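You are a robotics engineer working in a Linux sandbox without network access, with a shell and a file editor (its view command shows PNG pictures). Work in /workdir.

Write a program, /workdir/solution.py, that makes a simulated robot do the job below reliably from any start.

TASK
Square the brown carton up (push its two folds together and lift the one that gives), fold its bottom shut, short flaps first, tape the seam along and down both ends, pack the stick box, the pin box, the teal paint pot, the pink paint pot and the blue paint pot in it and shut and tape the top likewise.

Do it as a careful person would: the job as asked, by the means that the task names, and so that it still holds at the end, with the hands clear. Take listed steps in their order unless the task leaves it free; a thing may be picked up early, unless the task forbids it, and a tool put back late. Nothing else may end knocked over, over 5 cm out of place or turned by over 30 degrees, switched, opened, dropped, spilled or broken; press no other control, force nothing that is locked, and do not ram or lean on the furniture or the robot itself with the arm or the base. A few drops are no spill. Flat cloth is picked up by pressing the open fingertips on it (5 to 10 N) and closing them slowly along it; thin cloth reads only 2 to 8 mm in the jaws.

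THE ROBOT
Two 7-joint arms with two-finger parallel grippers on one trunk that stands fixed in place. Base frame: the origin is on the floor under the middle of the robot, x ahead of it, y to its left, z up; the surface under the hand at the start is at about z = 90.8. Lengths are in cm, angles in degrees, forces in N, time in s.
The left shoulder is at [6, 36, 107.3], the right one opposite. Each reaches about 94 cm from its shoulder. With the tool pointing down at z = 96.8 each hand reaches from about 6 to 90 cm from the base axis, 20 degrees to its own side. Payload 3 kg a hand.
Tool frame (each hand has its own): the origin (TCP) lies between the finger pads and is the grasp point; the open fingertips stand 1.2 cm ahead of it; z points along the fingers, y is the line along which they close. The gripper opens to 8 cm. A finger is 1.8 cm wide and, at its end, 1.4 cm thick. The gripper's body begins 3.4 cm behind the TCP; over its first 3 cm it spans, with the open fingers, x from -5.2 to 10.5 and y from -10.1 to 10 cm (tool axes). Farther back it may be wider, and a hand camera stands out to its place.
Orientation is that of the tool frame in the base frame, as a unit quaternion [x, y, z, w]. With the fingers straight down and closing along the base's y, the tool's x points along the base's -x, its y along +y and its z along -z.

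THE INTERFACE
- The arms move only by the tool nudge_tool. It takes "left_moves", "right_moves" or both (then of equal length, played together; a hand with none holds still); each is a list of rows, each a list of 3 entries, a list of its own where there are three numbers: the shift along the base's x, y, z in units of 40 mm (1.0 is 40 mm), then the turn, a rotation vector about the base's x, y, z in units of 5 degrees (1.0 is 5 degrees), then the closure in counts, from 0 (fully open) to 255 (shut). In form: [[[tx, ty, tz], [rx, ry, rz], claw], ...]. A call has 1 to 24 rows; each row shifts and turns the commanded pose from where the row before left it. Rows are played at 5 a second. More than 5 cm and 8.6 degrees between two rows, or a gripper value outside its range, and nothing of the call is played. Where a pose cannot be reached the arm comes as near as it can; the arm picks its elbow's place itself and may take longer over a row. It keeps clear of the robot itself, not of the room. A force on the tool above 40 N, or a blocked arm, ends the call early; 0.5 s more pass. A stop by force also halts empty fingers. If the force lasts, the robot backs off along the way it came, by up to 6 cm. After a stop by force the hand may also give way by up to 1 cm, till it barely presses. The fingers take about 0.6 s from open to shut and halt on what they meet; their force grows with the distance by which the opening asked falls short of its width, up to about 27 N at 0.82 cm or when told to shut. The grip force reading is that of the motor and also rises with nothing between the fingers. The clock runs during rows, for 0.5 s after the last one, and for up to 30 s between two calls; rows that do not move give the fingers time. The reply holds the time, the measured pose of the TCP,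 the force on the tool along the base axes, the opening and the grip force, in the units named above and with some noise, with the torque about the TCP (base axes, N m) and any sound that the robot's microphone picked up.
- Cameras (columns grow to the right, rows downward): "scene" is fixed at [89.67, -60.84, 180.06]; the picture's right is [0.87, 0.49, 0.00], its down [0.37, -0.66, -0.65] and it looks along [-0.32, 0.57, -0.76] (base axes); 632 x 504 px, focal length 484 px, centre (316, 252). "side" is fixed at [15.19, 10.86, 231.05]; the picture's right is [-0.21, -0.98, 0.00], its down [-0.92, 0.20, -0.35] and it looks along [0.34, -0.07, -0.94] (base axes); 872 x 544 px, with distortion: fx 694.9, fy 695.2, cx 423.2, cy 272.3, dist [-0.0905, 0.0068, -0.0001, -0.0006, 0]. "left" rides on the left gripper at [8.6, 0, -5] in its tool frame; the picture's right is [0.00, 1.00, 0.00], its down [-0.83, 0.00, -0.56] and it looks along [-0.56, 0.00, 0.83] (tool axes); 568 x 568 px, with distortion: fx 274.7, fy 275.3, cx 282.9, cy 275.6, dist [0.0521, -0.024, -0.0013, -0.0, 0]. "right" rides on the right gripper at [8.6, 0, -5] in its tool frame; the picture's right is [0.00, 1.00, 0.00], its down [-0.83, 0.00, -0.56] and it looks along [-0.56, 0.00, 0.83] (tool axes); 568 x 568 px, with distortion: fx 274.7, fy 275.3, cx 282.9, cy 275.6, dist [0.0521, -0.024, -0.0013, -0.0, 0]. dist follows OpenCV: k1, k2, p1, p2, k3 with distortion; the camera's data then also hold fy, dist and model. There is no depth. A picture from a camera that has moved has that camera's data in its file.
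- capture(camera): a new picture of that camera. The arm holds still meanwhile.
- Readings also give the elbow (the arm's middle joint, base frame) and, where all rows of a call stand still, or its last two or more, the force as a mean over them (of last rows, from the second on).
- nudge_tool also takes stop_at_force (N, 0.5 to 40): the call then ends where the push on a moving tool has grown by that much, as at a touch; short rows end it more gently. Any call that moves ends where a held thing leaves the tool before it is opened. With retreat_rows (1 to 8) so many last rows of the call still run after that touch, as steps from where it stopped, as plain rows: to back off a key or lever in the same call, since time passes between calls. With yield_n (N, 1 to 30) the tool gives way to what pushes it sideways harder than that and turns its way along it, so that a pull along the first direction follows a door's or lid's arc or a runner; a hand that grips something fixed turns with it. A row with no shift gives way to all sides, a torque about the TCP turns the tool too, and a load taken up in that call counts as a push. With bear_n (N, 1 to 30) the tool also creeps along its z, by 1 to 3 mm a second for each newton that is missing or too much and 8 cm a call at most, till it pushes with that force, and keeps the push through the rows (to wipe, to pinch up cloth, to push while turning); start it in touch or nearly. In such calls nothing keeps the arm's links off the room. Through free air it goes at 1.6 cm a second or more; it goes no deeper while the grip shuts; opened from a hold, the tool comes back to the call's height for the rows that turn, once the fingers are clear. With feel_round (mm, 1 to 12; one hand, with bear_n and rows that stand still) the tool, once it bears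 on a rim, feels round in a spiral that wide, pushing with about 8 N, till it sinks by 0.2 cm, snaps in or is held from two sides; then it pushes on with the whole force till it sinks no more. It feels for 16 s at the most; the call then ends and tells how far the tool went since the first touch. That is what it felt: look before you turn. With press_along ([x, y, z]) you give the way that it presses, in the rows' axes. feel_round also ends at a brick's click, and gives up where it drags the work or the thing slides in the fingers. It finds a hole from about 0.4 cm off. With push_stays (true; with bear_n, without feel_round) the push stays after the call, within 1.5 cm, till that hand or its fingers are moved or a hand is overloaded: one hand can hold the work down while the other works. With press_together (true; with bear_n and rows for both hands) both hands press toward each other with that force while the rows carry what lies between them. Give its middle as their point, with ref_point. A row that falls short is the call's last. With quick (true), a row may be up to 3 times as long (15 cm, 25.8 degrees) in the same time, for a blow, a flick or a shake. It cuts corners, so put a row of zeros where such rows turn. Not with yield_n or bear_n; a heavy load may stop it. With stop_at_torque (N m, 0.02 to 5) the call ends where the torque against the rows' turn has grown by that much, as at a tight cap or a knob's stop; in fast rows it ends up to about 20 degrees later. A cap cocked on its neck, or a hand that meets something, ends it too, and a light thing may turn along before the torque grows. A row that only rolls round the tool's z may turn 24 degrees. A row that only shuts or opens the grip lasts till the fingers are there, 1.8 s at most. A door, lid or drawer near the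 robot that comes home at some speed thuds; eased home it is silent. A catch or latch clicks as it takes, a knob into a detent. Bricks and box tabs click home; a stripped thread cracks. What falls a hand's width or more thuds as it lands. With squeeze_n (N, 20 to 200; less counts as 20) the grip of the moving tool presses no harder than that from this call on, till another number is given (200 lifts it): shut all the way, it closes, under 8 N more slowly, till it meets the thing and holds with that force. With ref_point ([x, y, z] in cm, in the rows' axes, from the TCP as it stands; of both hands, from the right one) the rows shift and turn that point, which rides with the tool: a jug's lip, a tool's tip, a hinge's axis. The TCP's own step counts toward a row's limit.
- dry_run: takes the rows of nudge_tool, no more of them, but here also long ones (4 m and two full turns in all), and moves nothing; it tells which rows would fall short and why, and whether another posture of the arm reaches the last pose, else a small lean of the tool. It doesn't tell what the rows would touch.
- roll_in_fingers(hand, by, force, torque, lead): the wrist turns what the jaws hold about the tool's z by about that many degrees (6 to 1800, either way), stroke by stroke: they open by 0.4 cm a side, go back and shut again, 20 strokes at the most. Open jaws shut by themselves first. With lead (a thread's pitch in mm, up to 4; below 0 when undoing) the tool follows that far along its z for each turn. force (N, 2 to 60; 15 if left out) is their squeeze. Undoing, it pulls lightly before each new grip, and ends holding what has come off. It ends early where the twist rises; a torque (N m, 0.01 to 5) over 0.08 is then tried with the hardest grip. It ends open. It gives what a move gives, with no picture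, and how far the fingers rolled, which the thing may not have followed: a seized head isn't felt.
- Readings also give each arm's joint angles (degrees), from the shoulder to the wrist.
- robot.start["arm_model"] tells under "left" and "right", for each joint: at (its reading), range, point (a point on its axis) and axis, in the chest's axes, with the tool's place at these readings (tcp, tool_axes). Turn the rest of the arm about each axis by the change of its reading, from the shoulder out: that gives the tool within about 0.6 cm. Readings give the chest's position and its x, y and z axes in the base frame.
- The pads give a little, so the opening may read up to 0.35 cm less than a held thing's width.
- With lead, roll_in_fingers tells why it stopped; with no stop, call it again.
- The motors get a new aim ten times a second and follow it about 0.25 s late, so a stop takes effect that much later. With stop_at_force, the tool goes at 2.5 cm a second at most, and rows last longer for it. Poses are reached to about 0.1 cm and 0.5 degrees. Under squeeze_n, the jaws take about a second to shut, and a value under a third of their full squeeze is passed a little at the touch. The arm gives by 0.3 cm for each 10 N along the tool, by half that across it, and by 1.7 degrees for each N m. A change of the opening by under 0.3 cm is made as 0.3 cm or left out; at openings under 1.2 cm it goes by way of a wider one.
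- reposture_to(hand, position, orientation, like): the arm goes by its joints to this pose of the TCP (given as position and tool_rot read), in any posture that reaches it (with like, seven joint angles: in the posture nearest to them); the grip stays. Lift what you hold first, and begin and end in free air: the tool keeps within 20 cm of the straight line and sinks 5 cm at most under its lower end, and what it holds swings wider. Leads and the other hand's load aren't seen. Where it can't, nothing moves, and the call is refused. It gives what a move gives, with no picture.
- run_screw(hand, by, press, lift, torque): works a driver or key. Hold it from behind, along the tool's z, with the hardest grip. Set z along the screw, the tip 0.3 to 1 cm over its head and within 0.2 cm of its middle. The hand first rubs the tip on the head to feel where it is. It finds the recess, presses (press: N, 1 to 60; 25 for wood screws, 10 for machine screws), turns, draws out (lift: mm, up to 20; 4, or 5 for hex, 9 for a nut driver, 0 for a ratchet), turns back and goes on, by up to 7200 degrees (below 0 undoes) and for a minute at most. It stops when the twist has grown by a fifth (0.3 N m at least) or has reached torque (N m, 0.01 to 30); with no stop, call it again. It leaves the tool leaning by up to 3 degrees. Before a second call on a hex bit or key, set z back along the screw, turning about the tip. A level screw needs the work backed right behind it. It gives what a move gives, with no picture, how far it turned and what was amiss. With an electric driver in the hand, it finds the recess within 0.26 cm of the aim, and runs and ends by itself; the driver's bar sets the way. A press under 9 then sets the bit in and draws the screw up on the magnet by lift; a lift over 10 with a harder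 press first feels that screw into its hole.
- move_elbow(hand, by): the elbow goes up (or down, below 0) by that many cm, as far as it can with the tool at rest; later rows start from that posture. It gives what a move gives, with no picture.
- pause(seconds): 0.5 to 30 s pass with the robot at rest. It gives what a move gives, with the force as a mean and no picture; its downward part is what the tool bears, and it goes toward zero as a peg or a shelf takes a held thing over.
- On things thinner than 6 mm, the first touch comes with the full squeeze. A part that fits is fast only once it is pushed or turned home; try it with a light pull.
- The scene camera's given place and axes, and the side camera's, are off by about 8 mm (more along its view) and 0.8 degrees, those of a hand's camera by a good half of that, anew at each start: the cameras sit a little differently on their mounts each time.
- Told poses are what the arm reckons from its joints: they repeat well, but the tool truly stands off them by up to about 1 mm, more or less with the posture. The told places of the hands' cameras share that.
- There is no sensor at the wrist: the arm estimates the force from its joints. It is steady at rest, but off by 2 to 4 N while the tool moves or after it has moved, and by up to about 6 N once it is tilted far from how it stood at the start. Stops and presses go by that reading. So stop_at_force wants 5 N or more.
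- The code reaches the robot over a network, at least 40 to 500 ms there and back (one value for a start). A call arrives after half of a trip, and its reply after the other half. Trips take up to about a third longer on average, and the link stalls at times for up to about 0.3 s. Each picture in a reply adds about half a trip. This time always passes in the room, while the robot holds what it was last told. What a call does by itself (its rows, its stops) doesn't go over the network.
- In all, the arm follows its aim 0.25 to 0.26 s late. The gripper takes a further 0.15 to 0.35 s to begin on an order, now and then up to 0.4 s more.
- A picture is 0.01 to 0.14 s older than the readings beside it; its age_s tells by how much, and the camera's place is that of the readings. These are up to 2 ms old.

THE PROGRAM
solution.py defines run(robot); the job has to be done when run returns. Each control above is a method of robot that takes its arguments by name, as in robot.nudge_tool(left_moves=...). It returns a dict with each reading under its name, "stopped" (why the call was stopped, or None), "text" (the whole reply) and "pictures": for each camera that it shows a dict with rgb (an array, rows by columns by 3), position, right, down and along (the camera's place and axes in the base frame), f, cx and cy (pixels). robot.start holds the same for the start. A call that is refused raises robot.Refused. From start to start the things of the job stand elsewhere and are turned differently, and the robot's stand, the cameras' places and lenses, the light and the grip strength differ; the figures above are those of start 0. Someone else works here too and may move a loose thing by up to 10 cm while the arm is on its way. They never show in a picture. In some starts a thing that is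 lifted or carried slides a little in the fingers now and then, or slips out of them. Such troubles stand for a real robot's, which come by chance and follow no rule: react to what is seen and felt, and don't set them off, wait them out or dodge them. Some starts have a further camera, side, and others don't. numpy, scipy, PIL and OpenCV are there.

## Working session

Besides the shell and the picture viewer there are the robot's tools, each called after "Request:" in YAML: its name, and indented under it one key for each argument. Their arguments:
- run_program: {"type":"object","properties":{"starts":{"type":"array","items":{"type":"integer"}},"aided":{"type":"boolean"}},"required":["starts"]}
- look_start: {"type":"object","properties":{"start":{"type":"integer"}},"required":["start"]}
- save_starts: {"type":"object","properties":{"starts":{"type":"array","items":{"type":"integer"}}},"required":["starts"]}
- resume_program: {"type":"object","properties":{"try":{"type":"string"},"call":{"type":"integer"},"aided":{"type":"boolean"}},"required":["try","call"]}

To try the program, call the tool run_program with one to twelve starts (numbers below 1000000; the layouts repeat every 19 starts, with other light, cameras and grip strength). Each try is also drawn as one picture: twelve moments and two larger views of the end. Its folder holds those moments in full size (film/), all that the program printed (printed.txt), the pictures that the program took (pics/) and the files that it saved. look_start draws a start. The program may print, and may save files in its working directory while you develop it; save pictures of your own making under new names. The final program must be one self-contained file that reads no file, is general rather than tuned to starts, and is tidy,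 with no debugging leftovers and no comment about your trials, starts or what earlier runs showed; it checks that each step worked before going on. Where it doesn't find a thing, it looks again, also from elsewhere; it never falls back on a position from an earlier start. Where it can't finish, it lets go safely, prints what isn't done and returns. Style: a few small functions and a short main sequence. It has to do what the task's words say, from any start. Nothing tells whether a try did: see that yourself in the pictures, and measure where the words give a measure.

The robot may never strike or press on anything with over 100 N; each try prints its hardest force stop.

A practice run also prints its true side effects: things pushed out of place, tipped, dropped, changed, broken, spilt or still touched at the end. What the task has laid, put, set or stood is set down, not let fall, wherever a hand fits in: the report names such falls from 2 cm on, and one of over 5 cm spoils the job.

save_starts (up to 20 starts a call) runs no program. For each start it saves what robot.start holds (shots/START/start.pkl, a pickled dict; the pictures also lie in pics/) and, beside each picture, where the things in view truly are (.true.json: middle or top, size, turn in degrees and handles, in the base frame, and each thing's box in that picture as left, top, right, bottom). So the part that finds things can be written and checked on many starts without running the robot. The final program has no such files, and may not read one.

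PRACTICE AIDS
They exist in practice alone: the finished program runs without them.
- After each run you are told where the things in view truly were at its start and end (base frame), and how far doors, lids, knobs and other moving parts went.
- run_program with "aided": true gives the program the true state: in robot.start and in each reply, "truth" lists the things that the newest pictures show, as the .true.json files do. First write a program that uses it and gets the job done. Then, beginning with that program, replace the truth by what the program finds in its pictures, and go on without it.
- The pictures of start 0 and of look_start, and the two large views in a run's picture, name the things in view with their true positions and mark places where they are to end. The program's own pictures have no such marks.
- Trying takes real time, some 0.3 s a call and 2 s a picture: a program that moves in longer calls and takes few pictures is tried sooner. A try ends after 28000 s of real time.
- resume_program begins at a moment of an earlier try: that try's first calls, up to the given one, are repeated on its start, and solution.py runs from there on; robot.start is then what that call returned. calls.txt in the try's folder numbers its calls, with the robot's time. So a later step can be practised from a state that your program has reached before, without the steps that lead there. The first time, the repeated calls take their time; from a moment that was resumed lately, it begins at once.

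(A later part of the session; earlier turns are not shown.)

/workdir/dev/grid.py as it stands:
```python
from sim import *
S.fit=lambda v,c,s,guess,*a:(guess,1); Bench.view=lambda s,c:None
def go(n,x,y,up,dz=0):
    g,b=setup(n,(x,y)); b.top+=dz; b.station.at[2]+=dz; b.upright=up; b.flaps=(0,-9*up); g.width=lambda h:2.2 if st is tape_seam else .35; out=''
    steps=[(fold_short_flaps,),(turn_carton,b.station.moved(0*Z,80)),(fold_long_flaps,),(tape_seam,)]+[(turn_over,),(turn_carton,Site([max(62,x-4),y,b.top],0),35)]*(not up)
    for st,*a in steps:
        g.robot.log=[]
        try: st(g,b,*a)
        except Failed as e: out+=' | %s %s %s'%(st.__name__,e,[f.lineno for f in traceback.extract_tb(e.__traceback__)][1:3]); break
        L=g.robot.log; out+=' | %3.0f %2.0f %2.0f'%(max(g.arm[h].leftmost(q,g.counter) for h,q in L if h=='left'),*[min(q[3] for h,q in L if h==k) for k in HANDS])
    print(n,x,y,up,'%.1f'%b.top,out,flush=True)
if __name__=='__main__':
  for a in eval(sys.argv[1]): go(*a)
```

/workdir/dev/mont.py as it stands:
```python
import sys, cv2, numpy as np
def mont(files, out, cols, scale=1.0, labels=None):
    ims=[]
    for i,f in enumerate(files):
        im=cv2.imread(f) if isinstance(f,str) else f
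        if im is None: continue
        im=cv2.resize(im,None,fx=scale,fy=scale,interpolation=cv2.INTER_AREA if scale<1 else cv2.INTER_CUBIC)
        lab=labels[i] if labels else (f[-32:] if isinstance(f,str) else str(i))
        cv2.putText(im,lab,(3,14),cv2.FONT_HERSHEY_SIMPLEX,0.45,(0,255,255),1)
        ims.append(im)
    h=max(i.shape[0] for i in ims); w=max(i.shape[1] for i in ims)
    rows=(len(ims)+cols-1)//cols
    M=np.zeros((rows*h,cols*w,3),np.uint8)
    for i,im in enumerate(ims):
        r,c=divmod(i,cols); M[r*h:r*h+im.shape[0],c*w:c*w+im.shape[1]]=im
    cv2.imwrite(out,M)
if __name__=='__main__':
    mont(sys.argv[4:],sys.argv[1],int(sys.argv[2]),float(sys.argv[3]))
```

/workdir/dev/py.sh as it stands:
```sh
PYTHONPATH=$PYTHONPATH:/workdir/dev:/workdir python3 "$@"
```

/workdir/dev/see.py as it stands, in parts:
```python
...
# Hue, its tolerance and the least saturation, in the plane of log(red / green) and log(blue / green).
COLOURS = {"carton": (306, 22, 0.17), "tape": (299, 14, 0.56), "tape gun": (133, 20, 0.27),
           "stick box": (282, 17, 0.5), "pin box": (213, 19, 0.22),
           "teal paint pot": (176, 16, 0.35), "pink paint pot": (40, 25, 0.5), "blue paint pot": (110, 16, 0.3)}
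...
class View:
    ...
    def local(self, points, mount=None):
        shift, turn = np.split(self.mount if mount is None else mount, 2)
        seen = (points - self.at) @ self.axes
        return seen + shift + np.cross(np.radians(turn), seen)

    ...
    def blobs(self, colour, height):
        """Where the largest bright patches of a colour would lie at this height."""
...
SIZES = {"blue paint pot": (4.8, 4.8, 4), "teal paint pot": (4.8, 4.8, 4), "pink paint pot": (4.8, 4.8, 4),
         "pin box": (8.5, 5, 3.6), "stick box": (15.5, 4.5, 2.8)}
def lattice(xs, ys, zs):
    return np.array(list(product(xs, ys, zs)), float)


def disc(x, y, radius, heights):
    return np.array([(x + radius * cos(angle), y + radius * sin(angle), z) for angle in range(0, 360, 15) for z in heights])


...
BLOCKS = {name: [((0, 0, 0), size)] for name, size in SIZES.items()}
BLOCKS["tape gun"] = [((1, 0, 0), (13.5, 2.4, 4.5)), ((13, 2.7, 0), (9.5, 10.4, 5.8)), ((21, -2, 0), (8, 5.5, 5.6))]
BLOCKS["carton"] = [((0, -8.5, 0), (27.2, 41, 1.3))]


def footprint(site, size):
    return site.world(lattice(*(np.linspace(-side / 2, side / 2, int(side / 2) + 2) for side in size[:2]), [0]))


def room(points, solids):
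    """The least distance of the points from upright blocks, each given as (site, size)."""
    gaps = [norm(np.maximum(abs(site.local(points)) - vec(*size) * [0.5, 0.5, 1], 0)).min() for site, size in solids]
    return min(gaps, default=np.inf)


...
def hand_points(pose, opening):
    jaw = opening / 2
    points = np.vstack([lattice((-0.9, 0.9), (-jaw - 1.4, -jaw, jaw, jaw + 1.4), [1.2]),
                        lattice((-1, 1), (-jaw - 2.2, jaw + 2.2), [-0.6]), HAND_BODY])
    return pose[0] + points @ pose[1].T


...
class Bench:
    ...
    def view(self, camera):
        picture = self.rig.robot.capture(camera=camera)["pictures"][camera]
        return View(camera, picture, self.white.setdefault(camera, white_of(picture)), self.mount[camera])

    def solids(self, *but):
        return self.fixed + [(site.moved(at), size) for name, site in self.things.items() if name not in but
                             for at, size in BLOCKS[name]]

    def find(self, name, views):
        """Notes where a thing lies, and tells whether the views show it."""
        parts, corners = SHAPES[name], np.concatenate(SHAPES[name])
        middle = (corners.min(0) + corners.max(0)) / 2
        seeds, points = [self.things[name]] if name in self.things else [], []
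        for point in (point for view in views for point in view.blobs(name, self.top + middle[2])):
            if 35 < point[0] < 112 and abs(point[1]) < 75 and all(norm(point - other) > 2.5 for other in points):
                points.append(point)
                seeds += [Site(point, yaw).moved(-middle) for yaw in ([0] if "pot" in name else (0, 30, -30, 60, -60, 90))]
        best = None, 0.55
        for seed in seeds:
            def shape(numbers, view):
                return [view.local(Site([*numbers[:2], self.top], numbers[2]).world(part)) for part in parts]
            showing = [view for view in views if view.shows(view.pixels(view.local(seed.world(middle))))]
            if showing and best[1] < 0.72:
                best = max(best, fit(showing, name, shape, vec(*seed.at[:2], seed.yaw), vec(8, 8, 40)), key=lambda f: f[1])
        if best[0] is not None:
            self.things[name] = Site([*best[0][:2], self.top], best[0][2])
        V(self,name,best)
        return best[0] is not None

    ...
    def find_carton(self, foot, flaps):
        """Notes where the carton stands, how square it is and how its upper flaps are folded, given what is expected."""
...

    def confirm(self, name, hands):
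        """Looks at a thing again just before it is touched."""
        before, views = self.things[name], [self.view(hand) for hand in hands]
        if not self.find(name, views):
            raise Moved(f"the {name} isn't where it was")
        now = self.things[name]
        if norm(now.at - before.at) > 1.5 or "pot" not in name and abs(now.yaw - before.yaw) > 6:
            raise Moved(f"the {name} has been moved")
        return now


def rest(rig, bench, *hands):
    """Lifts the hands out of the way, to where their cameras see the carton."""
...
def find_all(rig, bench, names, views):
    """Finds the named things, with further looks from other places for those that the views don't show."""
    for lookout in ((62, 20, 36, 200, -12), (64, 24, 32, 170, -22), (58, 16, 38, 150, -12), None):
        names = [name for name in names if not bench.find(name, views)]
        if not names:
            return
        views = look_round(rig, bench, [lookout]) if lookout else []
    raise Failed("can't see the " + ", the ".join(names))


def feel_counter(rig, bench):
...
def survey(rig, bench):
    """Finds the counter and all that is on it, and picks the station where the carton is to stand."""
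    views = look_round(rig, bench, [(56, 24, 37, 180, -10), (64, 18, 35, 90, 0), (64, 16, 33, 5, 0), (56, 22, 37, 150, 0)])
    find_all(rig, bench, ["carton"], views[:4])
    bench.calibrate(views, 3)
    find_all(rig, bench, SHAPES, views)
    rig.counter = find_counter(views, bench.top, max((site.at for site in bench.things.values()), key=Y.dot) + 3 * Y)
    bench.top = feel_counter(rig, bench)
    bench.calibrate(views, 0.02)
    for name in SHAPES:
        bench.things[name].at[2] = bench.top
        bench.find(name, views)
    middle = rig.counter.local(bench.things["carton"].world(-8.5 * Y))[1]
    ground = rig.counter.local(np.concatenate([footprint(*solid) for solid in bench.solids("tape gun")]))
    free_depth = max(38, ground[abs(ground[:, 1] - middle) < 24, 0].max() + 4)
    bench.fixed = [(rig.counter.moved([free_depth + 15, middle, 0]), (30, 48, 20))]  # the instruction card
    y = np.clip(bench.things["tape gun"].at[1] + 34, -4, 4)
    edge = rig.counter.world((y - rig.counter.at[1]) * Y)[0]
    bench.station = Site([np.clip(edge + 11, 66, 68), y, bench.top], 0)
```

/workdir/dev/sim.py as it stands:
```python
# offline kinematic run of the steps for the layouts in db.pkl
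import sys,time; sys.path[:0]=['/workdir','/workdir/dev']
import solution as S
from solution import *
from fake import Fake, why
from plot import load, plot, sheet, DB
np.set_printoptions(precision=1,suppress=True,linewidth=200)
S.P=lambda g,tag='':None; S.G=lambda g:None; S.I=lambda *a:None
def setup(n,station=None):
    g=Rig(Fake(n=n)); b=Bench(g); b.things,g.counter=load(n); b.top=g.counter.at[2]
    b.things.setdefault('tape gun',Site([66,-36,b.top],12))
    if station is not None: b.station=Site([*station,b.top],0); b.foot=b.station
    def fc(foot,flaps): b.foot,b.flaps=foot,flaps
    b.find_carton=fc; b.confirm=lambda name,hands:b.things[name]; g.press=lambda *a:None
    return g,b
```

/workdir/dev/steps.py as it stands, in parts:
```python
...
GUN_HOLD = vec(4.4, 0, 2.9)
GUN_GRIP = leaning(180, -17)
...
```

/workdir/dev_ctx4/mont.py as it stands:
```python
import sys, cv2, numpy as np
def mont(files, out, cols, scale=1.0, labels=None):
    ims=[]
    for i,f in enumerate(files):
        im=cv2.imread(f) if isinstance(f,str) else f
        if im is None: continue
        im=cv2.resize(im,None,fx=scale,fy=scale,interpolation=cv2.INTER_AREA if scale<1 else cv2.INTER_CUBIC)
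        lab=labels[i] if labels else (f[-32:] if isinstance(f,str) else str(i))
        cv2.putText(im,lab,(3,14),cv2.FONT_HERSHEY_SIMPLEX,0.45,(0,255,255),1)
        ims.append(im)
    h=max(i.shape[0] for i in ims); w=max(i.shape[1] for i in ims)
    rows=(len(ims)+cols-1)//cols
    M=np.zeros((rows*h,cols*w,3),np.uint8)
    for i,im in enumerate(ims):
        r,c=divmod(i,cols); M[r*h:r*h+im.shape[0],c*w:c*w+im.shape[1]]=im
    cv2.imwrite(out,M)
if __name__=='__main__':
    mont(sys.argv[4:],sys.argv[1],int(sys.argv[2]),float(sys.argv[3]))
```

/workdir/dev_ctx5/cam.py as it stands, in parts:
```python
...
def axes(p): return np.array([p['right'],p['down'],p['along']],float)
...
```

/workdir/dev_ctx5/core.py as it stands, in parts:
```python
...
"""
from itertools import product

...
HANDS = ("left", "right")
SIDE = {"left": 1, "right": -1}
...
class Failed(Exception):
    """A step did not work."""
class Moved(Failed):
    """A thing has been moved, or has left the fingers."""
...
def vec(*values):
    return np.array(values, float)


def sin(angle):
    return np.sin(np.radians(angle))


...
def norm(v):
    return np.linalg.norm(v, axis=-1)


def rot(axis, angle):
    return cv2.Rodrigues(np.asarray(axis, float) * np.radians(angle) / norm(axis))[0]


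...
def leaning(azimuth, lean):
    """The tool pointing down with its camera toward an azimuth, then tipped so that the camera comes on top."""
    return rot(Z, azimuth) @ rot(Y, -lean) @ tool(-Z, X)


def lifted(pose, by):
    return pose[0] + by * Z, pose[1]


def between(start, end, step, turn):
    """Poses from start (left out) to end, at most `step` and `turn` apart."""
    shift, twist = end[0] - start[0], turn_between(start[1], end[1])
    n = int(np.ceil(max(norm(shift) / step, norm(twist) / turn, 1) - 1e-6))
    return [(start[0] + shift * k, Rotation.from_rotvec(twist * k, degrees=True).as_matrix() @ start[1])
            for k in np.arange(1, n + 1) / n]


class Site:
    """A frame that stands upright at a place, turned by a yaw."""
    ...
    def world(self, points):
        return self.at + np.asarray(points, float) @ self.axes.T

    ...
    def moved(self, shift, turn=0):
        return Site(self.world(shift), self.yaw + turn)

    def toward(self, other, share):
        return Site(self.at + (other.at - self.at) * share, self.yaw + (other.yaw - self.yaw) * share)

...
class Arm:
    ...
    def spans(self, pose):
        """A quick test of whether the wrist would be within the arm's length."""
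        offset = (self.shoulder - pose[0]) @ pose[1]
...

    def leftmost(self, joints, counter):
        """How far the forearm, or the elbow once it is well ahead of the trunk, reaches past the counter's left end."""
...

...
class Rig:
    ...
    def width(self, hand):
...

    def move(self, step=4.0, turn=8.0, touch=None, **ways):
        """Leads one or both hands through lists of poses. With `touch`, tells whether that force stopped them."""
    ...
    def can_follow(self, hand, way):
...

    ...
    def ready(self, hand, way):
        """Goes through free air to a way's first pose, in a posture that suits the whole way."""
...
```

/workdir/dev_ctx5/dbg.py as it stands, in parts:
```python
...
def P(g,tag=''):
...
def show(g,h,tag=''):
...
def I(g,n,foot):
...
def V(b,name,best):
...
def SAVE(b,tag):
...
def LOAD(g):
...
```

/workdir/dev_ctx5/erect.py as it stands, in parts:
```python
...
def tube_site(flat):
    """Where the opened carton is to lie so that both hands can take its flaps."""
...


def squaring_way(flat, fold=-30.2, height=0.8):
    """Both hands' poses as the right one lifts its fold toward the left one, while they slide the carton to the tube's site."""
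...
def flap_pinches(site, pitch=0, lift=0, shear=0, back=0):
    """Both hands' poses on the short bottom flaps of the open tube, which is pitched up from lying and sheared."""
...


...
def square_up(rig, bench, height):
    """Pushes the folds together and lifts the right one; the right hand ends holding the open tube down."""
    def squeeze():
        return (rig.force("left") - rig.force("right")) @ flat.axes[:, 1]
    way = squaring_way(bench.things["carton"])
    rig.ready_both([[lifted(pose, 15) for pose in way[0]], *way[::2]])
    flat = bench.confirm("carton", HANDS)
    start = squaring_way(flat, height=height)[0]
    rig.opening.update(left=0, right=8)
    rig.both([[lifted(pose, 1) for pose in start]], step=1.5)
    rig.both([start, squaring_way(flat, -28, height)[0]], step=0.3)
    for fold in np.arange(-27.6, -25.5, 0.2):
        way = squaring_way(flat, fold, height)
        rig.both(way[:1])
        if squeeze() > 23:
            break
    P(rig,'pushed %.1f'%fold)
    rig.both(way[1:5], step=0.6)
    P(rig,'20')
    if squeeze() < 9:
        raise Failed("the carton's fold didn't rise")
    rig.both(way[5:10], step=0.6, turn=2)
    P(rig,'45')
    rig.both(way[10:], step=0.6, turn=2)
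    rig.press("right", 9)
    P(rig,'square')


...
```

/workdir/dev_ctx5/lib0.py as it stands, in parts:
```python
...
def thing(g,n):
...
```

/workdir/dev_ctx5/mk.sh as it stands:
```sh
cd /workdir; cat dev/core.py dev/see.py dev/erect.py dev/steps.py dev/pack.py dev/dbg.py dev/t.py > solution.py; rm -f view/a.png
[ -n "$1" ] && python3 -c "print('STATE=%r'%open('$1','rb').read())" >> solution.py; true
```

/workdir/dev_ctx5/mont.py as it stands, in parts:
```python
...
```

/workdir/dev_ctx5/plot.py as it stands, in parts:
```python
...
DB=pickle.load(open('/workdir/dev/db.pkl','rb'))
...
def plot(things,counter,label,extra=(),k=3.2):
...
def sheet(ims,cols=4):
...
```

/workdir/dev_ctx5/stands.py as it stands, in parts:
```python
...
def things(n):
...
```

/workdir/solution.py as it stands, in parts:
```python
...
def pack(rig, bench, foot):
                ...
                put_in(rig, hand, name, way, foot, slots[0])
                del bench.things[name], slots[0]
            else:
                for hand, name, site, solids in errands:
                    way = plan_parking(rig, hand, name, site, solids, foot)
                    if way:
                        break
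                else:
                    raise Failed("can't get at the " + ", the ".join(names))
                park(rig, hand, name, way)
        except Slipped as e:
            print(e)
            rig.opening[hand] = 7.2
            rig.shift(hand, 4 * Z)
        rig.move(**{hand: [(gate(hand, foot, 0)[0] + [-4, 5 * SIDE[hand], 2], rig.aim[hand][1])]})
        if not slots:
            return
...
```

```bash
cd /workdir && head -9 runs/056_start29/printed.txt; ls runs/056_start29/pics/*.png | xargs -n1 basename | tr '\n' ' '; python3 dev/mont.py view/a.png 3 0.9 $(ls runs/056_start29/pics/*.png | tail -10 | head -6)
```

```text
turned 199.1 lbf=69 rbf=68 (64.5, -7.3, 104.1, -10.0, 90) [2.0, 1.6, -2.2] [-0.5, 1.4, 0.8] 0.34 0.33 
  see standing [66.2  1.4 79.6 89.2 51.  -0.5] 0.79 true [66.   1.2] 80.0 88.7
== saved turned 212.5
held 228.6 lbf=93 rbf=93 (64.6, -7.1, 104.1, -11.0, 90) [1.5, 0.4, 1.9] [1.0, -1.7, -2.0] 7.99 0.33 
45 233.1 fbf=44 lbf=94 rbf=93 (64.5, -7.0, 104.1, -11.0, 90) [0.7, 1.1, 1.2] [1.5, -3.2, 0.9] 7.99 0.33 
61 238.5 fbf=60 rbf=88 (64.6, -6.9, 104.1, -11.0, 90) [1.0, -0.5, -1.4] [3.9, 0.0, 2.2] 7.99 0.33 
88 245.8 bbf=84 fbf=61 (64.5, -7.3, 104.1, -11.0, 90) [3.4, 5.0, 5.2] [1.1, -4.8, -0.4] 7.98 0.33 
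astride 254.5 bbf=57 fbf=61 (64.5, -7.1, 104.1, -11.0, 90) [1.1, 4.1, 7.2] [3.1, -4.1, -0.7] 8.0 0.33  l[-0.02, 0.11, 0.58]
down 268.2  (64.4, -7.3, 104.1, -11.0, 90) [2.0, 0.4, 17.6] [0.8, 0.8, 0.2] 7.89 1.23  l[-0.1, -0.09, 1.27]
096_right.png 110_left.png 111_right.png 142_left.png 143_right.png 145_right.png 152_left.png 188_left.png 189_right.png 203_left.png 204_right.png 219_left.png 220_right.png 
```

View /workdir/view/a.png

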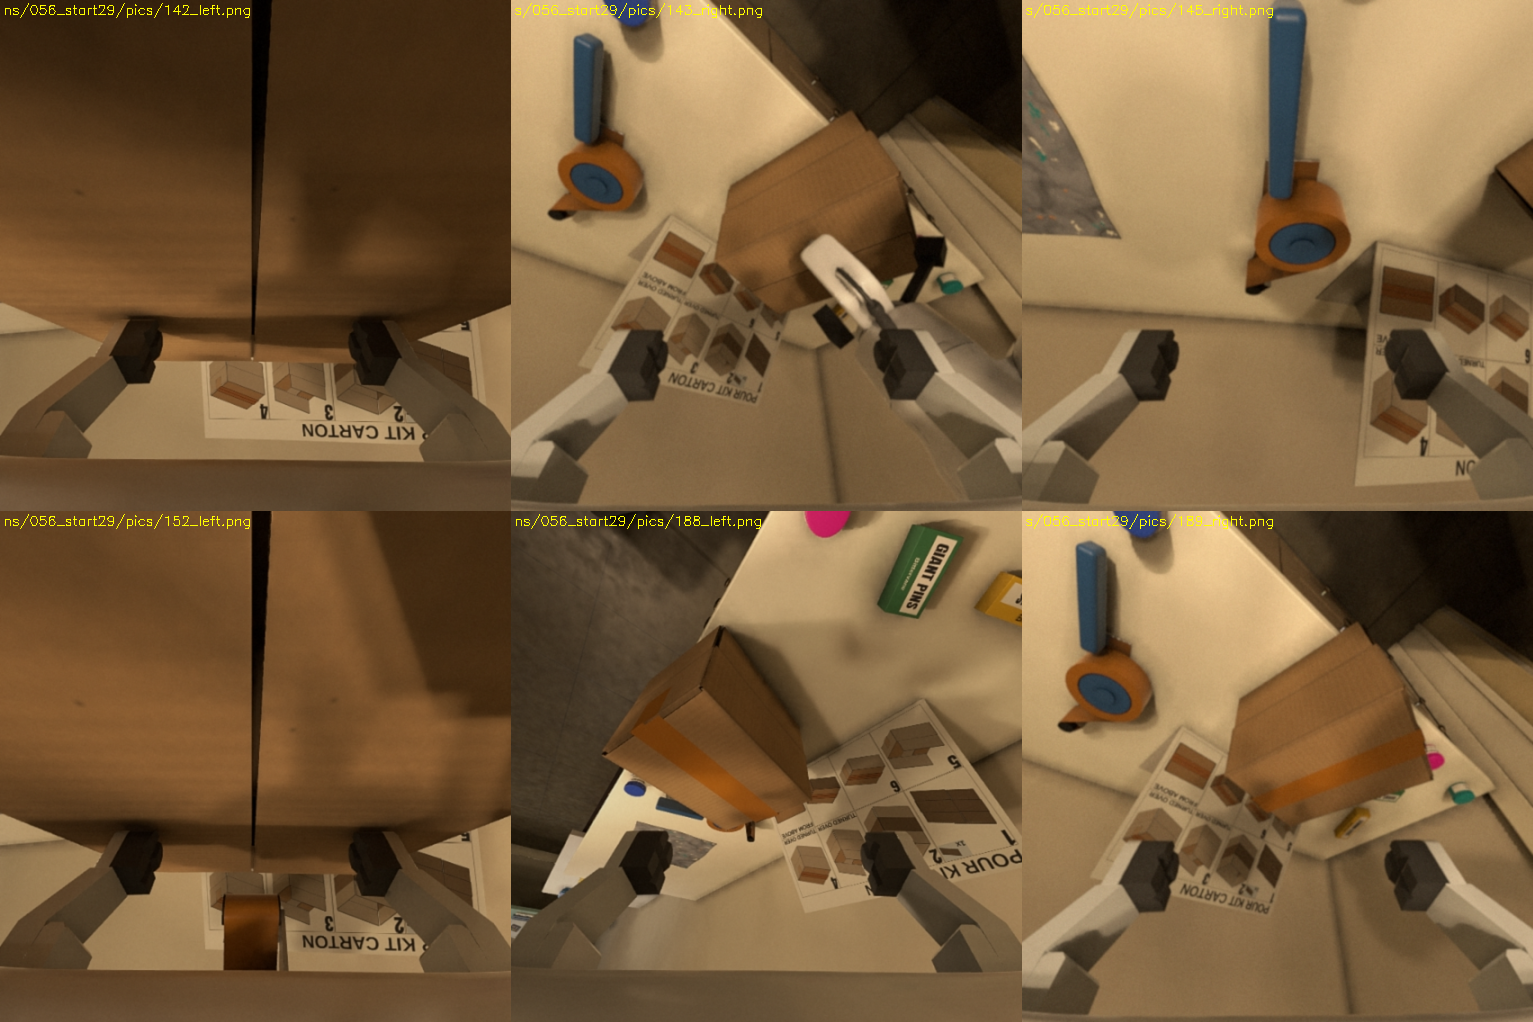

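```bash
cd /workdir && ls runs/056_start29/film/; python3 dev/mont.py view/a.png 2 1.3 $(ls runs/056_start29/pics/*.png | tail -2)
```

```text
00_184s.png
01_205s.png
02_217s.png
03_246s.png
04_260s.png
05_291s.png
06_309s.png
07_344s.png
08_366s.png
09_408s.png
10_431s.png
11_465s.png
```

View /workdir/view/a.png

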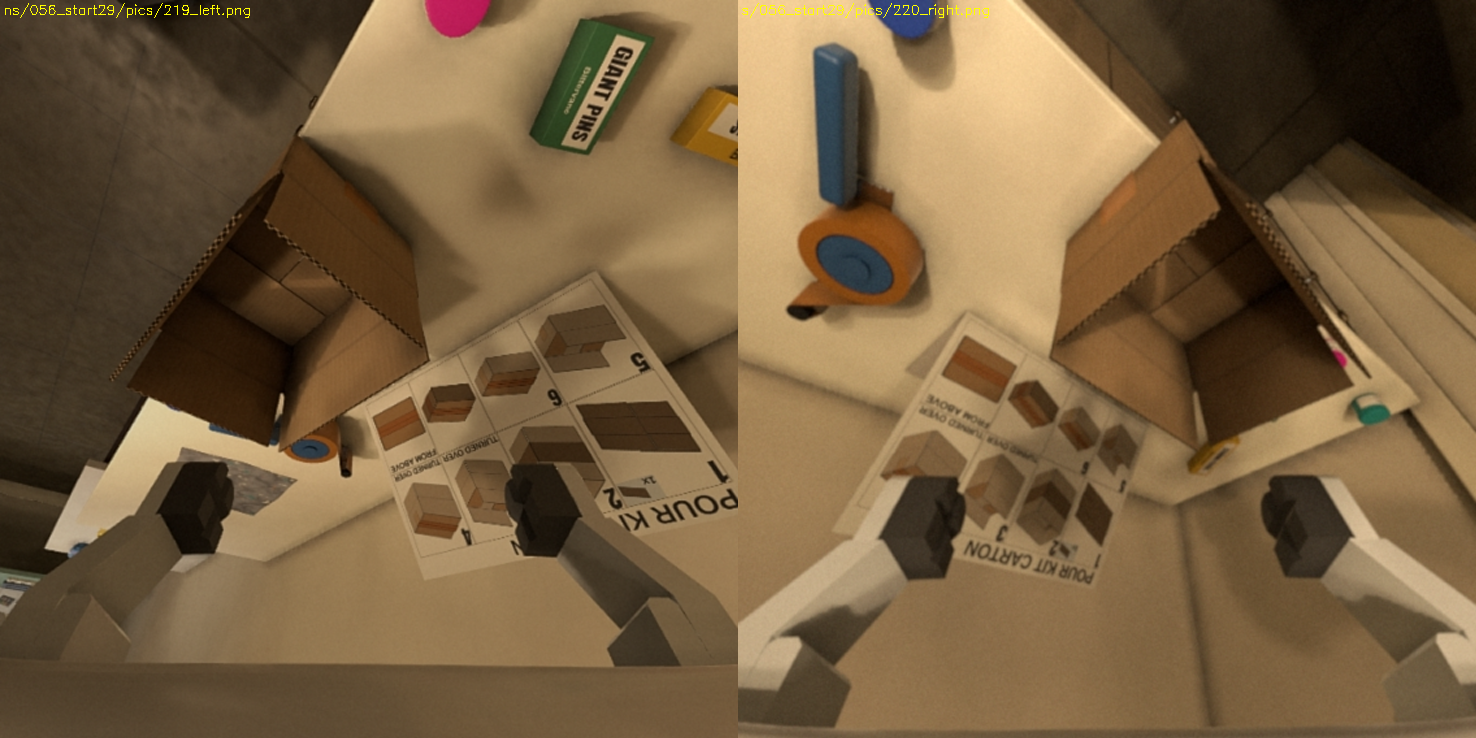

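```bash
cd /workdir
cat > dev/pack.py <<'EOF'


# ---------------------------------------------------------------- making room and packing

LANE = 2.9  # the hand with its camera fills the carton's width when its fingers are this far off the seam
SLOTS = [(1, -1), (-1, -1), (1, 1), (-1, 1), (1, 0)]  # the lane and the end of the carton
HOLD_OFFSET = {"pin box": 0.8, "stick box": -LANE}
WIDE = 7.2


def packing_site(rig, bench):
    return bench.station.moved(-np.clip(rig.counter.local(bench.station.at)[0] - 6, 0, 3.5) * X)


class Errand:
    """One hand's dealings with one thing. A grip is (camera azimuth, lean, opening); shut fingers slide the thing."""

    def __init__(self, rig, bench, name, hand):
        self.rig, self.bench, self.name, self.hand = rig, bench, name, hand
        self.site, self.solids, (self.middle, self.size) = bench.things[name], bench.solids(name), BLOCKS[name][0]

    def hold(self, site, grip):
        azimuth, lean, opening = grip
        rotation, top = leaning(azimuth - self.site.yaw, lean), self.middle + self.size[2] * Z
        if not opening:
            return site.pose(top - 0.4 * Z, rotation, tip=(-0.9 * np.sign(lean), 0, 1.2))
        if lean:
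            return site.pose(top - 1.2 * Z, rotation)
        return site.pose(top - 0.9 * Z, rotation, tip=(-HOLD_OFFSET.get(self.name, 0.3), 0, 0))

    def leeway(self, site, grip, solids):
        pose = self.hold(site, grip)
        return room(hand_points(pose, grip[2]), solids) if self.rig.arm[self.hand].spans(lifted(pose, 7)) else 0

    def grips(self, site, leans, opening, solids):
        """The grips for which there is room at a site, the best first; azimuths are counted as the wrist winds."""
        round_, side = "pot" in self.name or not opening, SIDE[self.hand]
        turns = (side * (np.arange(0, 360, 15) if round_ else site.yaw + vec(0, 180)) + 40) % 360 - 40
        rated = {(side * turn, lean, opening): self.leeway(site, (side * turn - site.yaw + self.site.yaw, lean, opening), solids)
                 for turn, lean in product(turns[turns < 235], leans) if round_ or abs(lean) < 20}
        return sorted((grip for grip in rated if rated[grip] > 0.6),
                      key=lambda grip: abs(grip[1]) / 20 + abs(sin(grip[0])) / 2 - min(rated[grip], 2.5))

    def way_to(self, site, grip):
        """From high beside the station down to the thing."""
        hold = self.hold(site, grip)
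        high = max([7] + [z for z in (11, 15, 19) if self.rig.arm[self.hand].spans(lifted(hold, z + 3))])
        return [(self.bench.station.at + [-3, 21 * SIDE[self.hand], 28], hold[1]), lifted(hold, high), lifted(hold, 6), hold]

    def way_in(self, grip, slot):
        """From beside the station over the carton's flaps and down into a slot."""
        (lane, end), foot = slot, self.bench.foot
        gate, last = self.way_to(self.site, grip)[0][0], 180 * SIDE[self.hand] * (lane > 0)
        over = foot.world([LANE * lane, 0, 24.5])
        way = [(gate + (over - gate) * k, leaning(grip[0] + (last + foot.yaw - grip[0]) * k, 0)) for k in (0, 0.5, 1)]
        return way + [lifted(way[-1], -14), foot.pose(vec(LANE * lane, 2.2 * end, self.size[2] - 0.15 + 0.4 * abs(end)),
                                                      rot(X, 10 * end) @ leaning(last, 0))]

    def works(self, way, grip, rest=()):
        clear = all(room(hand_points(pose, grip[2]), self.solids) > 0.5 for ends in zip(way, way[1:]) for pose in between(*ends, 3, 15))
        return clear and self.rig.can_follow(self.hand, [*way, *rest])

    def packing_grip(self, slot):
        for grip in self.grips(self.site, [0], WIDE, self.solids)[:8]:
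            if self.works(self.way_to(self.site, grip), grip, self.way_in(grip, slot)):
                return grip
        return None

    def spots(self, busy):
        """Free spots from which the thing can be taken upright, the near and roomy ones first."""
        def bearing(point):
            return np.degrees(np.arctan2(*(point - self.rig.arm[self.hand].shoulder)[1::-1]))
        rated, others = [], self.bench.solids(self.name, "carton")
        lasting = self.bench.solids("carton", *SIZES) + [(packing_site(self.rig, self.bench), OPEN_CARTON)]
        for at in lattice(range(50, 83, 2), SIDE[self.hand] * np.arange(12, 62, 2), self.site.at[2:]):
            spot = Site(at, self.site.yaw + bearing(at) - bearing(self.site.at))
            ground = footprint(spot, self.size)
            if (norm(at - self.site.at) > 2 and self.rig.counter.local(ground)[:, 0].min() > 3 and room(ground, self.solids) > 1.5
                    and at[1] > self.bench.things["tape gun"].at[1] - 10 and room(busy, [(spot, self.size)]) > 1.8):
                rated.append((norm(at - self.site.at) - 4 * min(room(ground, others + lasting), 6), spot))
        return (spot for _, spot in sorted(rated, key=lambda entry: entry[0])
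                if all(self.grips(spot.moved(shift), [0], WIDE, lasting) for shift in lattice((-1, 1), (-1, 1), [0])))

    def parking(self, spots):
        """A grip and the first of the spots to which the thing can be carried or slid with it; or None."""
        openings = [WIDE] if "pot" in self.name else [WIDE, 0] if "box" in self.name else [0]
        grips = [grip for opening in openings for grip in self.grips(self.site, (0, -15, 15, 30, 46), opening, self.solids)]
        for spot in islice(spots, 25 if grips else 0):
            free = all(room(footprint(self.site.toward(spot, k).moved(self.middle), self.size), self.solids) > 0.5
                       for k in np.linspace(0.2, 1, 7))
            fitting = (grip for grip in grips if (grip[2] or free) and self.leeway(spot, grip, self.solids) > 0.8)
            for grip in islice(fitting, 6):
                if self.works(self.way_to(self.site, grip)[:3] + self.way_to(spot, grip)[::-1], grip):
                    return grip, spot
        return None

    def go(self, way, **options):
        return self.rig.move(**{self.hand: way}, **options)

    def take(self, grip, onward):
        """Goes to the thing, looks at it again and grips it or presses on it; gives the way that it came."""
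        way = self.way_to(self.site, grip)
        self.rig.ready(self.hand, way + onward)
        self.go(way[1:3], step=3)
        way = self.way_to(self.bench.confirm(self.name, HANDS if self.name == "carton" else [self.hand]), grip)
        self.rig.grip(**{self.hand: grip[2]})
        if self.go([lifted(way[3], 0 if grip[2] else 0.7)], step=0.5, touch=8):
            raise Moved(f"the fingers met something above the {self.name}")
        if grip[2]:
            self.rig.grip(**{self.hand: self.size[1] - 0.8})
            P(self.rig,'took '+self.name)
            if abs(self.rig.width(self.hand) - self.size[1]) > 0.5:
                raise Moved(f"the {self.name} isn't in the fingers")
        return way

    def set_down(self, way):
        self.go([way[2], lifted(way[3], 1)], step=1.5, turn=4)
        self.go(way[3:], step=0.3)
        self.rig.grip(**{self.hand: WIDE})

    def park(self, grip, spot):
        onward = self.way_to(spot, grip)
        way = self.take(grip, onward[::-1])
        if grip[2]:
            self.go([way[2]], step=1.5)
            self.set_down(onward)
        else:
            self.go([way[3], onward[3]], step=0.6, turn=2)
        self.bench.things[self.name] = spot
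        self.go(onward[2:0:-1], step=2.5)
        self.rig.grip(**{self.hand: 8})
        self.bench.confirm(self.name, [self.hand])
        self.go(onward[:1])

    def pack(self, grip, slot):
        """Sets the thing down in the carton and, unless it belongs in the middle, shoves it to its end."""
        onward = self.way_in(grip, slot)
        way = self.take(grip, onward)
        self.go(way[2:0:-1] + onward[:3], step=2.5, turn=6)
        if self.go(onward[3:], step=0.5, touch=9) and self.rig.aim[self.hand][0][2] > onward[-1][0][2] + 0.7:
            P(self.rig,'caught'); show(self.rig,self.hand)
            self.go(onward[2::-1] + way[1:2], step=2.5, turn=6)
            self.set_down(way)
            raise Moved("the hand caught on the carton")
        P(self.rig,'in')
        self.rig.grip(**{self.hand: self.size[1] + 1.2}); I(self.rig,self.name,self.bench.foot)
        if slot[1]:
            self.shove(*slot, onward[2][1])
        self.go(onward[3:1:-1], step=2)
        if not self.bench.holds(self.name, self.bench.view(self.hand)):
            raise Moved(f"the {self.name} isn't in the carton")
        del self.bench.things[self.name]
        self.rig.shift(self.hand, 4 * Z)

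    def shove(self, lane, end, rotation):
        """Gets behind the thing with shut fingers, and pushes it by opening them."""
        def fingers(y, z, roll=0):
            return self.bench.foot.world([LANE * lane, y * end, z]), rot(self.bench.foot.axes[:, 0], roll * end) @ rotation
        self.go([fingers(1.3, 8)], step=0.8)
        self.rig.grip(**{self.hand: 0})
        self.go([fingers(-2.7, 8, -16), fingers(-2.7, 3.8, -16)], step=0.8, turn=4); P(self.rig,'behind')
        self.go([fingers(1, 3.8)], step=0.5, turn=3)
        for opening in (3, 5.5, 8):
            self.rig.grip(**{self.hand: opening})
        P(self.rig,'pushed'); I(self.rig,self.name,self.bench.foot)
        self.rig.opening[self.hand] = 7


def errands(rig, bench, names):
    return [Errand(rig, bench, name, hand) for name in names for hand in HANDS
            if (bench.things[name].at[1] - bench.station.at[1]) * SIDE[hand] > -14]


def park_one(rig, bench, names, busy):
    for errand in errands(rig, bench, names):
        plan = errand.parking(errand.spots(busy))
        if plan:
            D('park',errand,plan)
            return errand.park(*plan)
    raise Failed("can't get at the " + ", the ".join(names))


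def flat_site(rig, bench):
    """The nearest site of the flat carton at which both hands can get at its folds."""
    flat = bench.things["carton"]
    for shift in sorted(lattice(range(0, -15, -2), range(0, 13, 2), [0]), key=norm):
        way = squaring_way(Site(flat.at + shift, flat.yaw))
        if (room(hand_points(way[0][1], 8), bench.solids("carton", *SIZES)) > 1
                and all(rig.can_follow(hand, [lifted(poses[0], 10), *poses[::2]]) for hand, poses in zip(HANDS, zip(*way)))):
            return Site(flat.at + shift * (1 + 1.5 / max(norm(shift), 1)), flat.yaw)
    raise Failed("can't get at the carton's folds")


def busy_points(rig, bench, flat=None):
    """Low points that the carton or the hands will pass while it is worked on, and those that it will hide from the arms."""
    points = [bench.station.world(disc(0, 0, radius, [0])) for radius in (3, 7, 11, 15.4)]
    points += [bench.station.world(lattice(range(-24, -11, 3), range(-16, 7, 3), [3])),
               footprint(packing_site(rig, bench), OPEN_CARTON), hand_points(bench.things["tape gun"].pose(GUN_HOLD, GUN_GRIP), 6)]
    if flat:
        tube = tube_site(flat)
        points += [bench.station.world(lattice(range(12, 40, 3), range(-15, 16, 3), [0])),
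                   footprint(flat.moved(-8.5 * Y), (25, 39)), footprint(tube, (27.2, 25))]
        points += [hand_points(pose, opening) for pair in squaring_way(flat) + [flap_pinches(tube, back=back) for back in (0, 3, 6)]
                   for pose, opening in zip(pair, (0, 8))]
    return np.concatenate(points)


def make_room(rig, bench):
    """Does one thing toward a clear work place, and tells whether it is clear."""
    flat = flat_site(rig, bench) if "carton" in bench.things else None
    busy = busy_points(rig, bench, flat)
    names = [name for name in SIZES if name in bench.things and room(busy, [(bench.things[name], SIZES[name])]) < 0.7]
    if names:
        park_one(rig, bench, names, busy)
    elif flat and norm(flat.at - bench.things["carton"].at) > 1:
        errand = Errand(rig, bench, "carton", "right")
        plan = errand.parking([flat])
        if not plan:
            raise Failed("can't slide the carton")
        D('park',errand,plan)
        errand.park(*plan)
    else:
        return True
    return False


def pack_one(rig, bench):
    """Packs one thing or brings one within reach, and tells whether all are in: the small ones first, then the stick box."""
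    names = [name for name in SIZES if name in bench.things]
    slot, names = SLOTS[-len(names)], names[:-1] or names
    for errand in errands(rig, bench, names):
        grip = errand.packing_grip(slot)
        if grip:
            D('pack',errand,(grip,))
            errand.pack(grip, slot)
            rest(rig, bench, errand.hand)
            bench.find_carton(bench.foot, bench.flaps)
            break
    else:
        park_one(rig, bench, names, bench.foot.at[None])
    return not SIZES.keys() & bench.things.keys()
EOF
python3 - <<'EOF'
s=open('dev/core.py').read()
s=s.replace("from itertools import product","from itertools import islice, product")
open('dev/core.py','w').write(s)
s=open('dev/see.py').read()
s=s.replace('''BLOCKS["carton"] = [((0, -8.5, 0), (27.2, 41, 1.3))]
''','''BLOCKS["carton"] = [((0, -8.5, 0), (27.2, 41, 1.3))]
OPEN_CARTON = (20.5, 25, 19.3)
''')
s=s.replace('''        return self.fixed + [(site.moved(at), size) for name, site in self.things.items() if name not in but
                             for at, size in BLOCKS[name]]
''','''        loose = [(site.moved(at), size) for name, site in self.things.items() if name not in but for at, size in BLOCKS[name]]
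        return self.fixed + loose + ([(self.foot, OPEN_CARTON)] if self.foot else [])
''')
s=s.replace('''    def confirm(self, name, hands):''','''    def holds(self, name, view):
        """Whether a view shows a thing inside the open carton."""
        return any(room(point[None], [(self.foot, (17, 24, 10))]) == 0 for point in view.blobs(name, self.top + 4))

    def confirm(self, name, hands):''')
s=s.replace('''self.things[name] = Site([*best[0][:2], self.top], best[0][2])
        V(self,name''','''self.things[name] = Site([*best[0][:2], self.top], 0 if "pot" in name else best[0][2])
        V(self,name''')
s=s.replace('''    bench.fixed = [(rig.counter.moved([free_depth + 15, middle, 0]), (30, 48, 20))]  # the instruction card
''','''    card, wall = rig.counter.moved([free_depth + 15, middle, 0]), rig.counter.moved([20, 10.5, 0])
    bench.fixed = [(card, (30, 48, 20)), (wall, (100, 20, 100))]
''')
open('dev/see.py','w').write(s)
s=open('dev/erect.py').read()
s=s.replace("lifted(pose, 15) for pose in way[0]","lifted(pose, 10) for pose in way[0]")
open('dev/erect.py','w').write(s)
open('dev/dbg.py','a').write('''def D(what,e,plan): print(' ',what,e.name,e.hand,e.site.at[:2].round(),'grip',np.round(plan[0]),*[('->',*s.at[:2].round().tolist()) for s in plan[1:]],flush=True)
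''')
EOF
cat > dev/plan.py <<'EOF'
from sim import *
def go(n):
    g,b=setup(n); t0=time.time(); log=[]
    S.D=lambda what,e,plan:log.append('%s%s/%s(%d,%d%s)%s'%('' if what=='pack' else '*',e.name[:4],e.hand[0],*plan[0][:2],'' if plan[0][2] else ',s',''.join('>%d,%d'%tuple(s.at[:2]-e.site.at[:2]) for s in plan[1:])))
    S.settle(g,b); b.holds=lambda *a:True; b.view=lambda h:None
    im0=None; g.robot.log=[]
    try:
        rest(g,b); busy=busy_points(g,b,flat_site(g,b))
        for i in range(9):
            if make_room(g,b): break
        im0=plot(b.things,g.counter,n,[(busy[busy[:,2]<b.top+4.7],(0,0,0))]); log.append('||')
        del b.things['carton']; b.foot=packing_site(g,b); b.upright=True
        for i in range(12):
            if pack_one(g,b): break
        else: log.append('LOOP')
    except Failed as e: log.append('FAILED %s %s'%(e,[(f.name,f.lineno) for f in traceback.extract_tb(e.__traceback__)][1:4]))
    print(n,*log,'sway %.0f'%max(g.arm[h].leftmost(q,g.counter) for h,q in g.robot.log if h=='left'),'%.0fs'%(time.time()-t0),flush=True)
    return im0 if im0 is not None else plot(b.things,g.counter,n)
if __name__=='__main__':
    from multiprocessing import Pool
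    with Pool(2) as p: sheet(p.map(go,eval(sys.argv[1]) if len(sys.argv)>1 else list(DB),1))
EOF
python3 - <<'EOF'
s=open('/workdir/dev/see.py').read()
s=s.replace('''        bench.find(name, views)
    middle = rig''','''        bench.find(name, views)
    settle(rig, bench)


def settle(rig, bench):
    """Notes the room that the wall and the instruction card take, and picks the station where the carton is to stand."""
    middle = rig''').replace('"""Finds the counter and all that is on it, and picks the station where the carton is to stand."""','"""Finds the counter and all that is on it."""')
open('/workdir/dev/see.py','w').write(s)
EOF
cat > dev/t.py <<'EOF'
def main(g):
    b=LOAD(g); b.fixed.append((g.counter.moved([20, 10.5, 0]),(100,20,100)))
    for i in range(9):
        if pack_one(g,b): break
        SAVE(b,'p%d'%i)
    SAVE(b,'packed')
EOF
sh dev/mk.sh runs/056_start29/open.pkl; time sh dev/py.sh dev/plan.py; tail -1 runs/056_start29/calls.txt
```

```text
1 *pin /l(107,0)>-6,3 || blue/r(0,0) teal/l(0,0) pink/l(0,0) pin /l(110,0) *stic/l(0,30,s)>-7,0 *stic/l(148,-15)>-2,2 stic/l(149,0) sway -6 2s
2 *blue/r(-120,0)>0,-7 FAILED can't get at the stick box [('make_room', 1132), ('park_one', 1098)] sway -9 0s
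0 || blue/r(0,0) pink/l(0,0) *teal/l(180,-15)>-2,3 teal/l(0,0) *pin /l(135,30,s)>0,-4 *pin /l(135,15)>-2,-2 *pin /l(133,0)>-2,-2 pin /l(130,0) *stic/l(0,46,s)>-12,0 stic/l(91,0) sway -0 3s
3 *pink/l(0,0)>12,3 FAILED can't get at the pin box [('make_room', 1132), ('park_one', 1098)] sway -3 0s
5 || blue/r(0,0) teal/l(0,0) pin /l(116,0) *pink/l(135,30)>0,-3 pink/l(0,0) *stic/l(181,-15)>-5,0 stic/l(1,0) sway -3 1s
6 FAILED can't get at the teal paint pot, the pink paint pot [('make_room', 1132), ('park_one', 1098)] sway -7 0s
7 *teal/l(60,0)>-14,8 *pink/l(105,0)>9,6 || blue/r(0,0) teal/l(0,0) pink/l(-30,0) pin /l(88,0) FAILED can't get at the stick box [('pack_one', 1158), ('park_one', 1098)] sway -3 1s
8 *pin /l(18,0)>2,0 || blue/r(0,0) teal/l(0,0) pink/l(225,0) pin /l(197,0) *stic/l(0,30,s)>-9,0 stic/l(127,0) sway -5 1s
9 *teal/l(165,0)>-3,7 || blue/r(-90,0) teal/l(0,0) pin /l(43,0) *pink/l(90,46)>-1,-6 pink/l(45,0) *stic/l(0,46,s)>-11,0 stic/l(24,0) sway -5 2s
10 *pink/l(0,0)>0,7 || blue/r(0,0) teal/l(225,0) pink/l(0,0) pin /l(124,0) *stic/l(30,15)>-4,-1 stic/l(29,0) sway -5 1s
4 *pink/l(195,0)>-6,0 || blue/r(0,0) pink/l(0,0) pin /l(149,0) FAILED can't get at the teal paint pot [('pack_one', 1158), ('park_one', 1098)] sway -2 8s
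12 *teal/l(180,0)>1,30 *cart/r(0,0,s)>-3,0 || blue/r(0,0) teal/l(0,0) *pink/l(180,-15)>-2,0 pink/l(180,0) *pin /l(60,46,s)>1,-6 pin /l(59,0) stic/l(133,0) sway -7 2s
13 || blue/r(0,0) pink/l(0,0) *teal/l(150,15)>2,0 *teal/l(150,15)>-2,-2 *teal/l(0,0)>-2,-2 teal/l(0,0) *pin /l(10,15)>-5,-4 pin /l(186,0) *stic/l(135,-15)>-2,0 stic/l(134,0) sway -0 10s
14 *stic/l(-13,0)>0,4 *cart/r(0,0,s)>-3,3 || blue/r(0,0) teal/l(0,0) pink/l(0,0) pin /l(107,0) stic/l(-9,0) sway -7 1s
15 *teal/l(0,0)>3,0 || blue/r(-150,0) teal/l(0,0) pink/l(210,0) pin /l(161,0) *stic/l(180,-15,s)>-5,0 stic/l(85,0) sway -6 1s
16 *pin /l(175,0)>-7,10 *teal/l(150,-15)>-3,10 || blue/r(0,0) teal/l(90,0) pink/l(225,0) pin /l(182,0) stic/l(36,0) sway -3 2s
17 *pin /l(107,0)>5,5 || blue/r(-90,0) teal/l(0,0) pink/l(150,0) FAILED the arm was stopped: left out of reach [('pack_one', 1154), ('rest', 553), ('shift', 221)] sway -3 1s
11 *teal/l(45,0)>-2,2 *pin /l(107,0)>0,5 || blue/r(0,0) teal/l(0,0) pink/l(225,0) pin /l(111,0) FAILED can't get at the stick box [('pack_one', 1158), ('park_one', 1098)] sway -4 18s
18 *blue/r(0,0)>2,9 *pin /l(62,0)>3,3 || blue/r(-195,0) teal/l(150,0) pink/l(0,0) pin /l(64,0) FAILED can't get at the stick box [('pack_one', 1158), ('park_one', 1098)] sway -3 1s
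44 *pink/l(180,-15)>-27,16 || blue/r(0,0) pink/l(0,0) *teal/l(120,-15)>-6,-4 teal/l(180,0) *pin /l(225,0,s)>0,-2 pin /l(-7,0) stic/l(1,0) sway -3 1s
64 *teal/l(150,0)>8,6 *pink/l(90,0)>-5,5 || blue/r(0,0) teal/l(150,0) pink/l(0,0) pin /l(88,0) *stic/l(0,46,s)>-11,0 stic/l(-19,0) sway -6 1s
50 *teal/l(180,0)>0,34 *pink/l(-15,46)>-16,14 *cart/r(0,15,s)>-3,3 || blue/r(0,0) teal/l(0,0) *pink/l(0,0)>-2,-2 *pink/l(0,0)>-2,-2 *pink/l(0,0)>-2,-2 *pink/l(0,0)>-2,-2 *pink/l(45,0)>-2,-2 *pink/l(60,0)>-2,2 *pink/l(45,0)>2,-2 *pink/l(60,0)>-2,2 *pink/l(45,0)>2,-2 *pink/l(60,0)>-2,2 LOOP sway -1 3s
179 464.4 s capture
real	0m32.342s
user	1m2.393s
sys	0m0.168s
```

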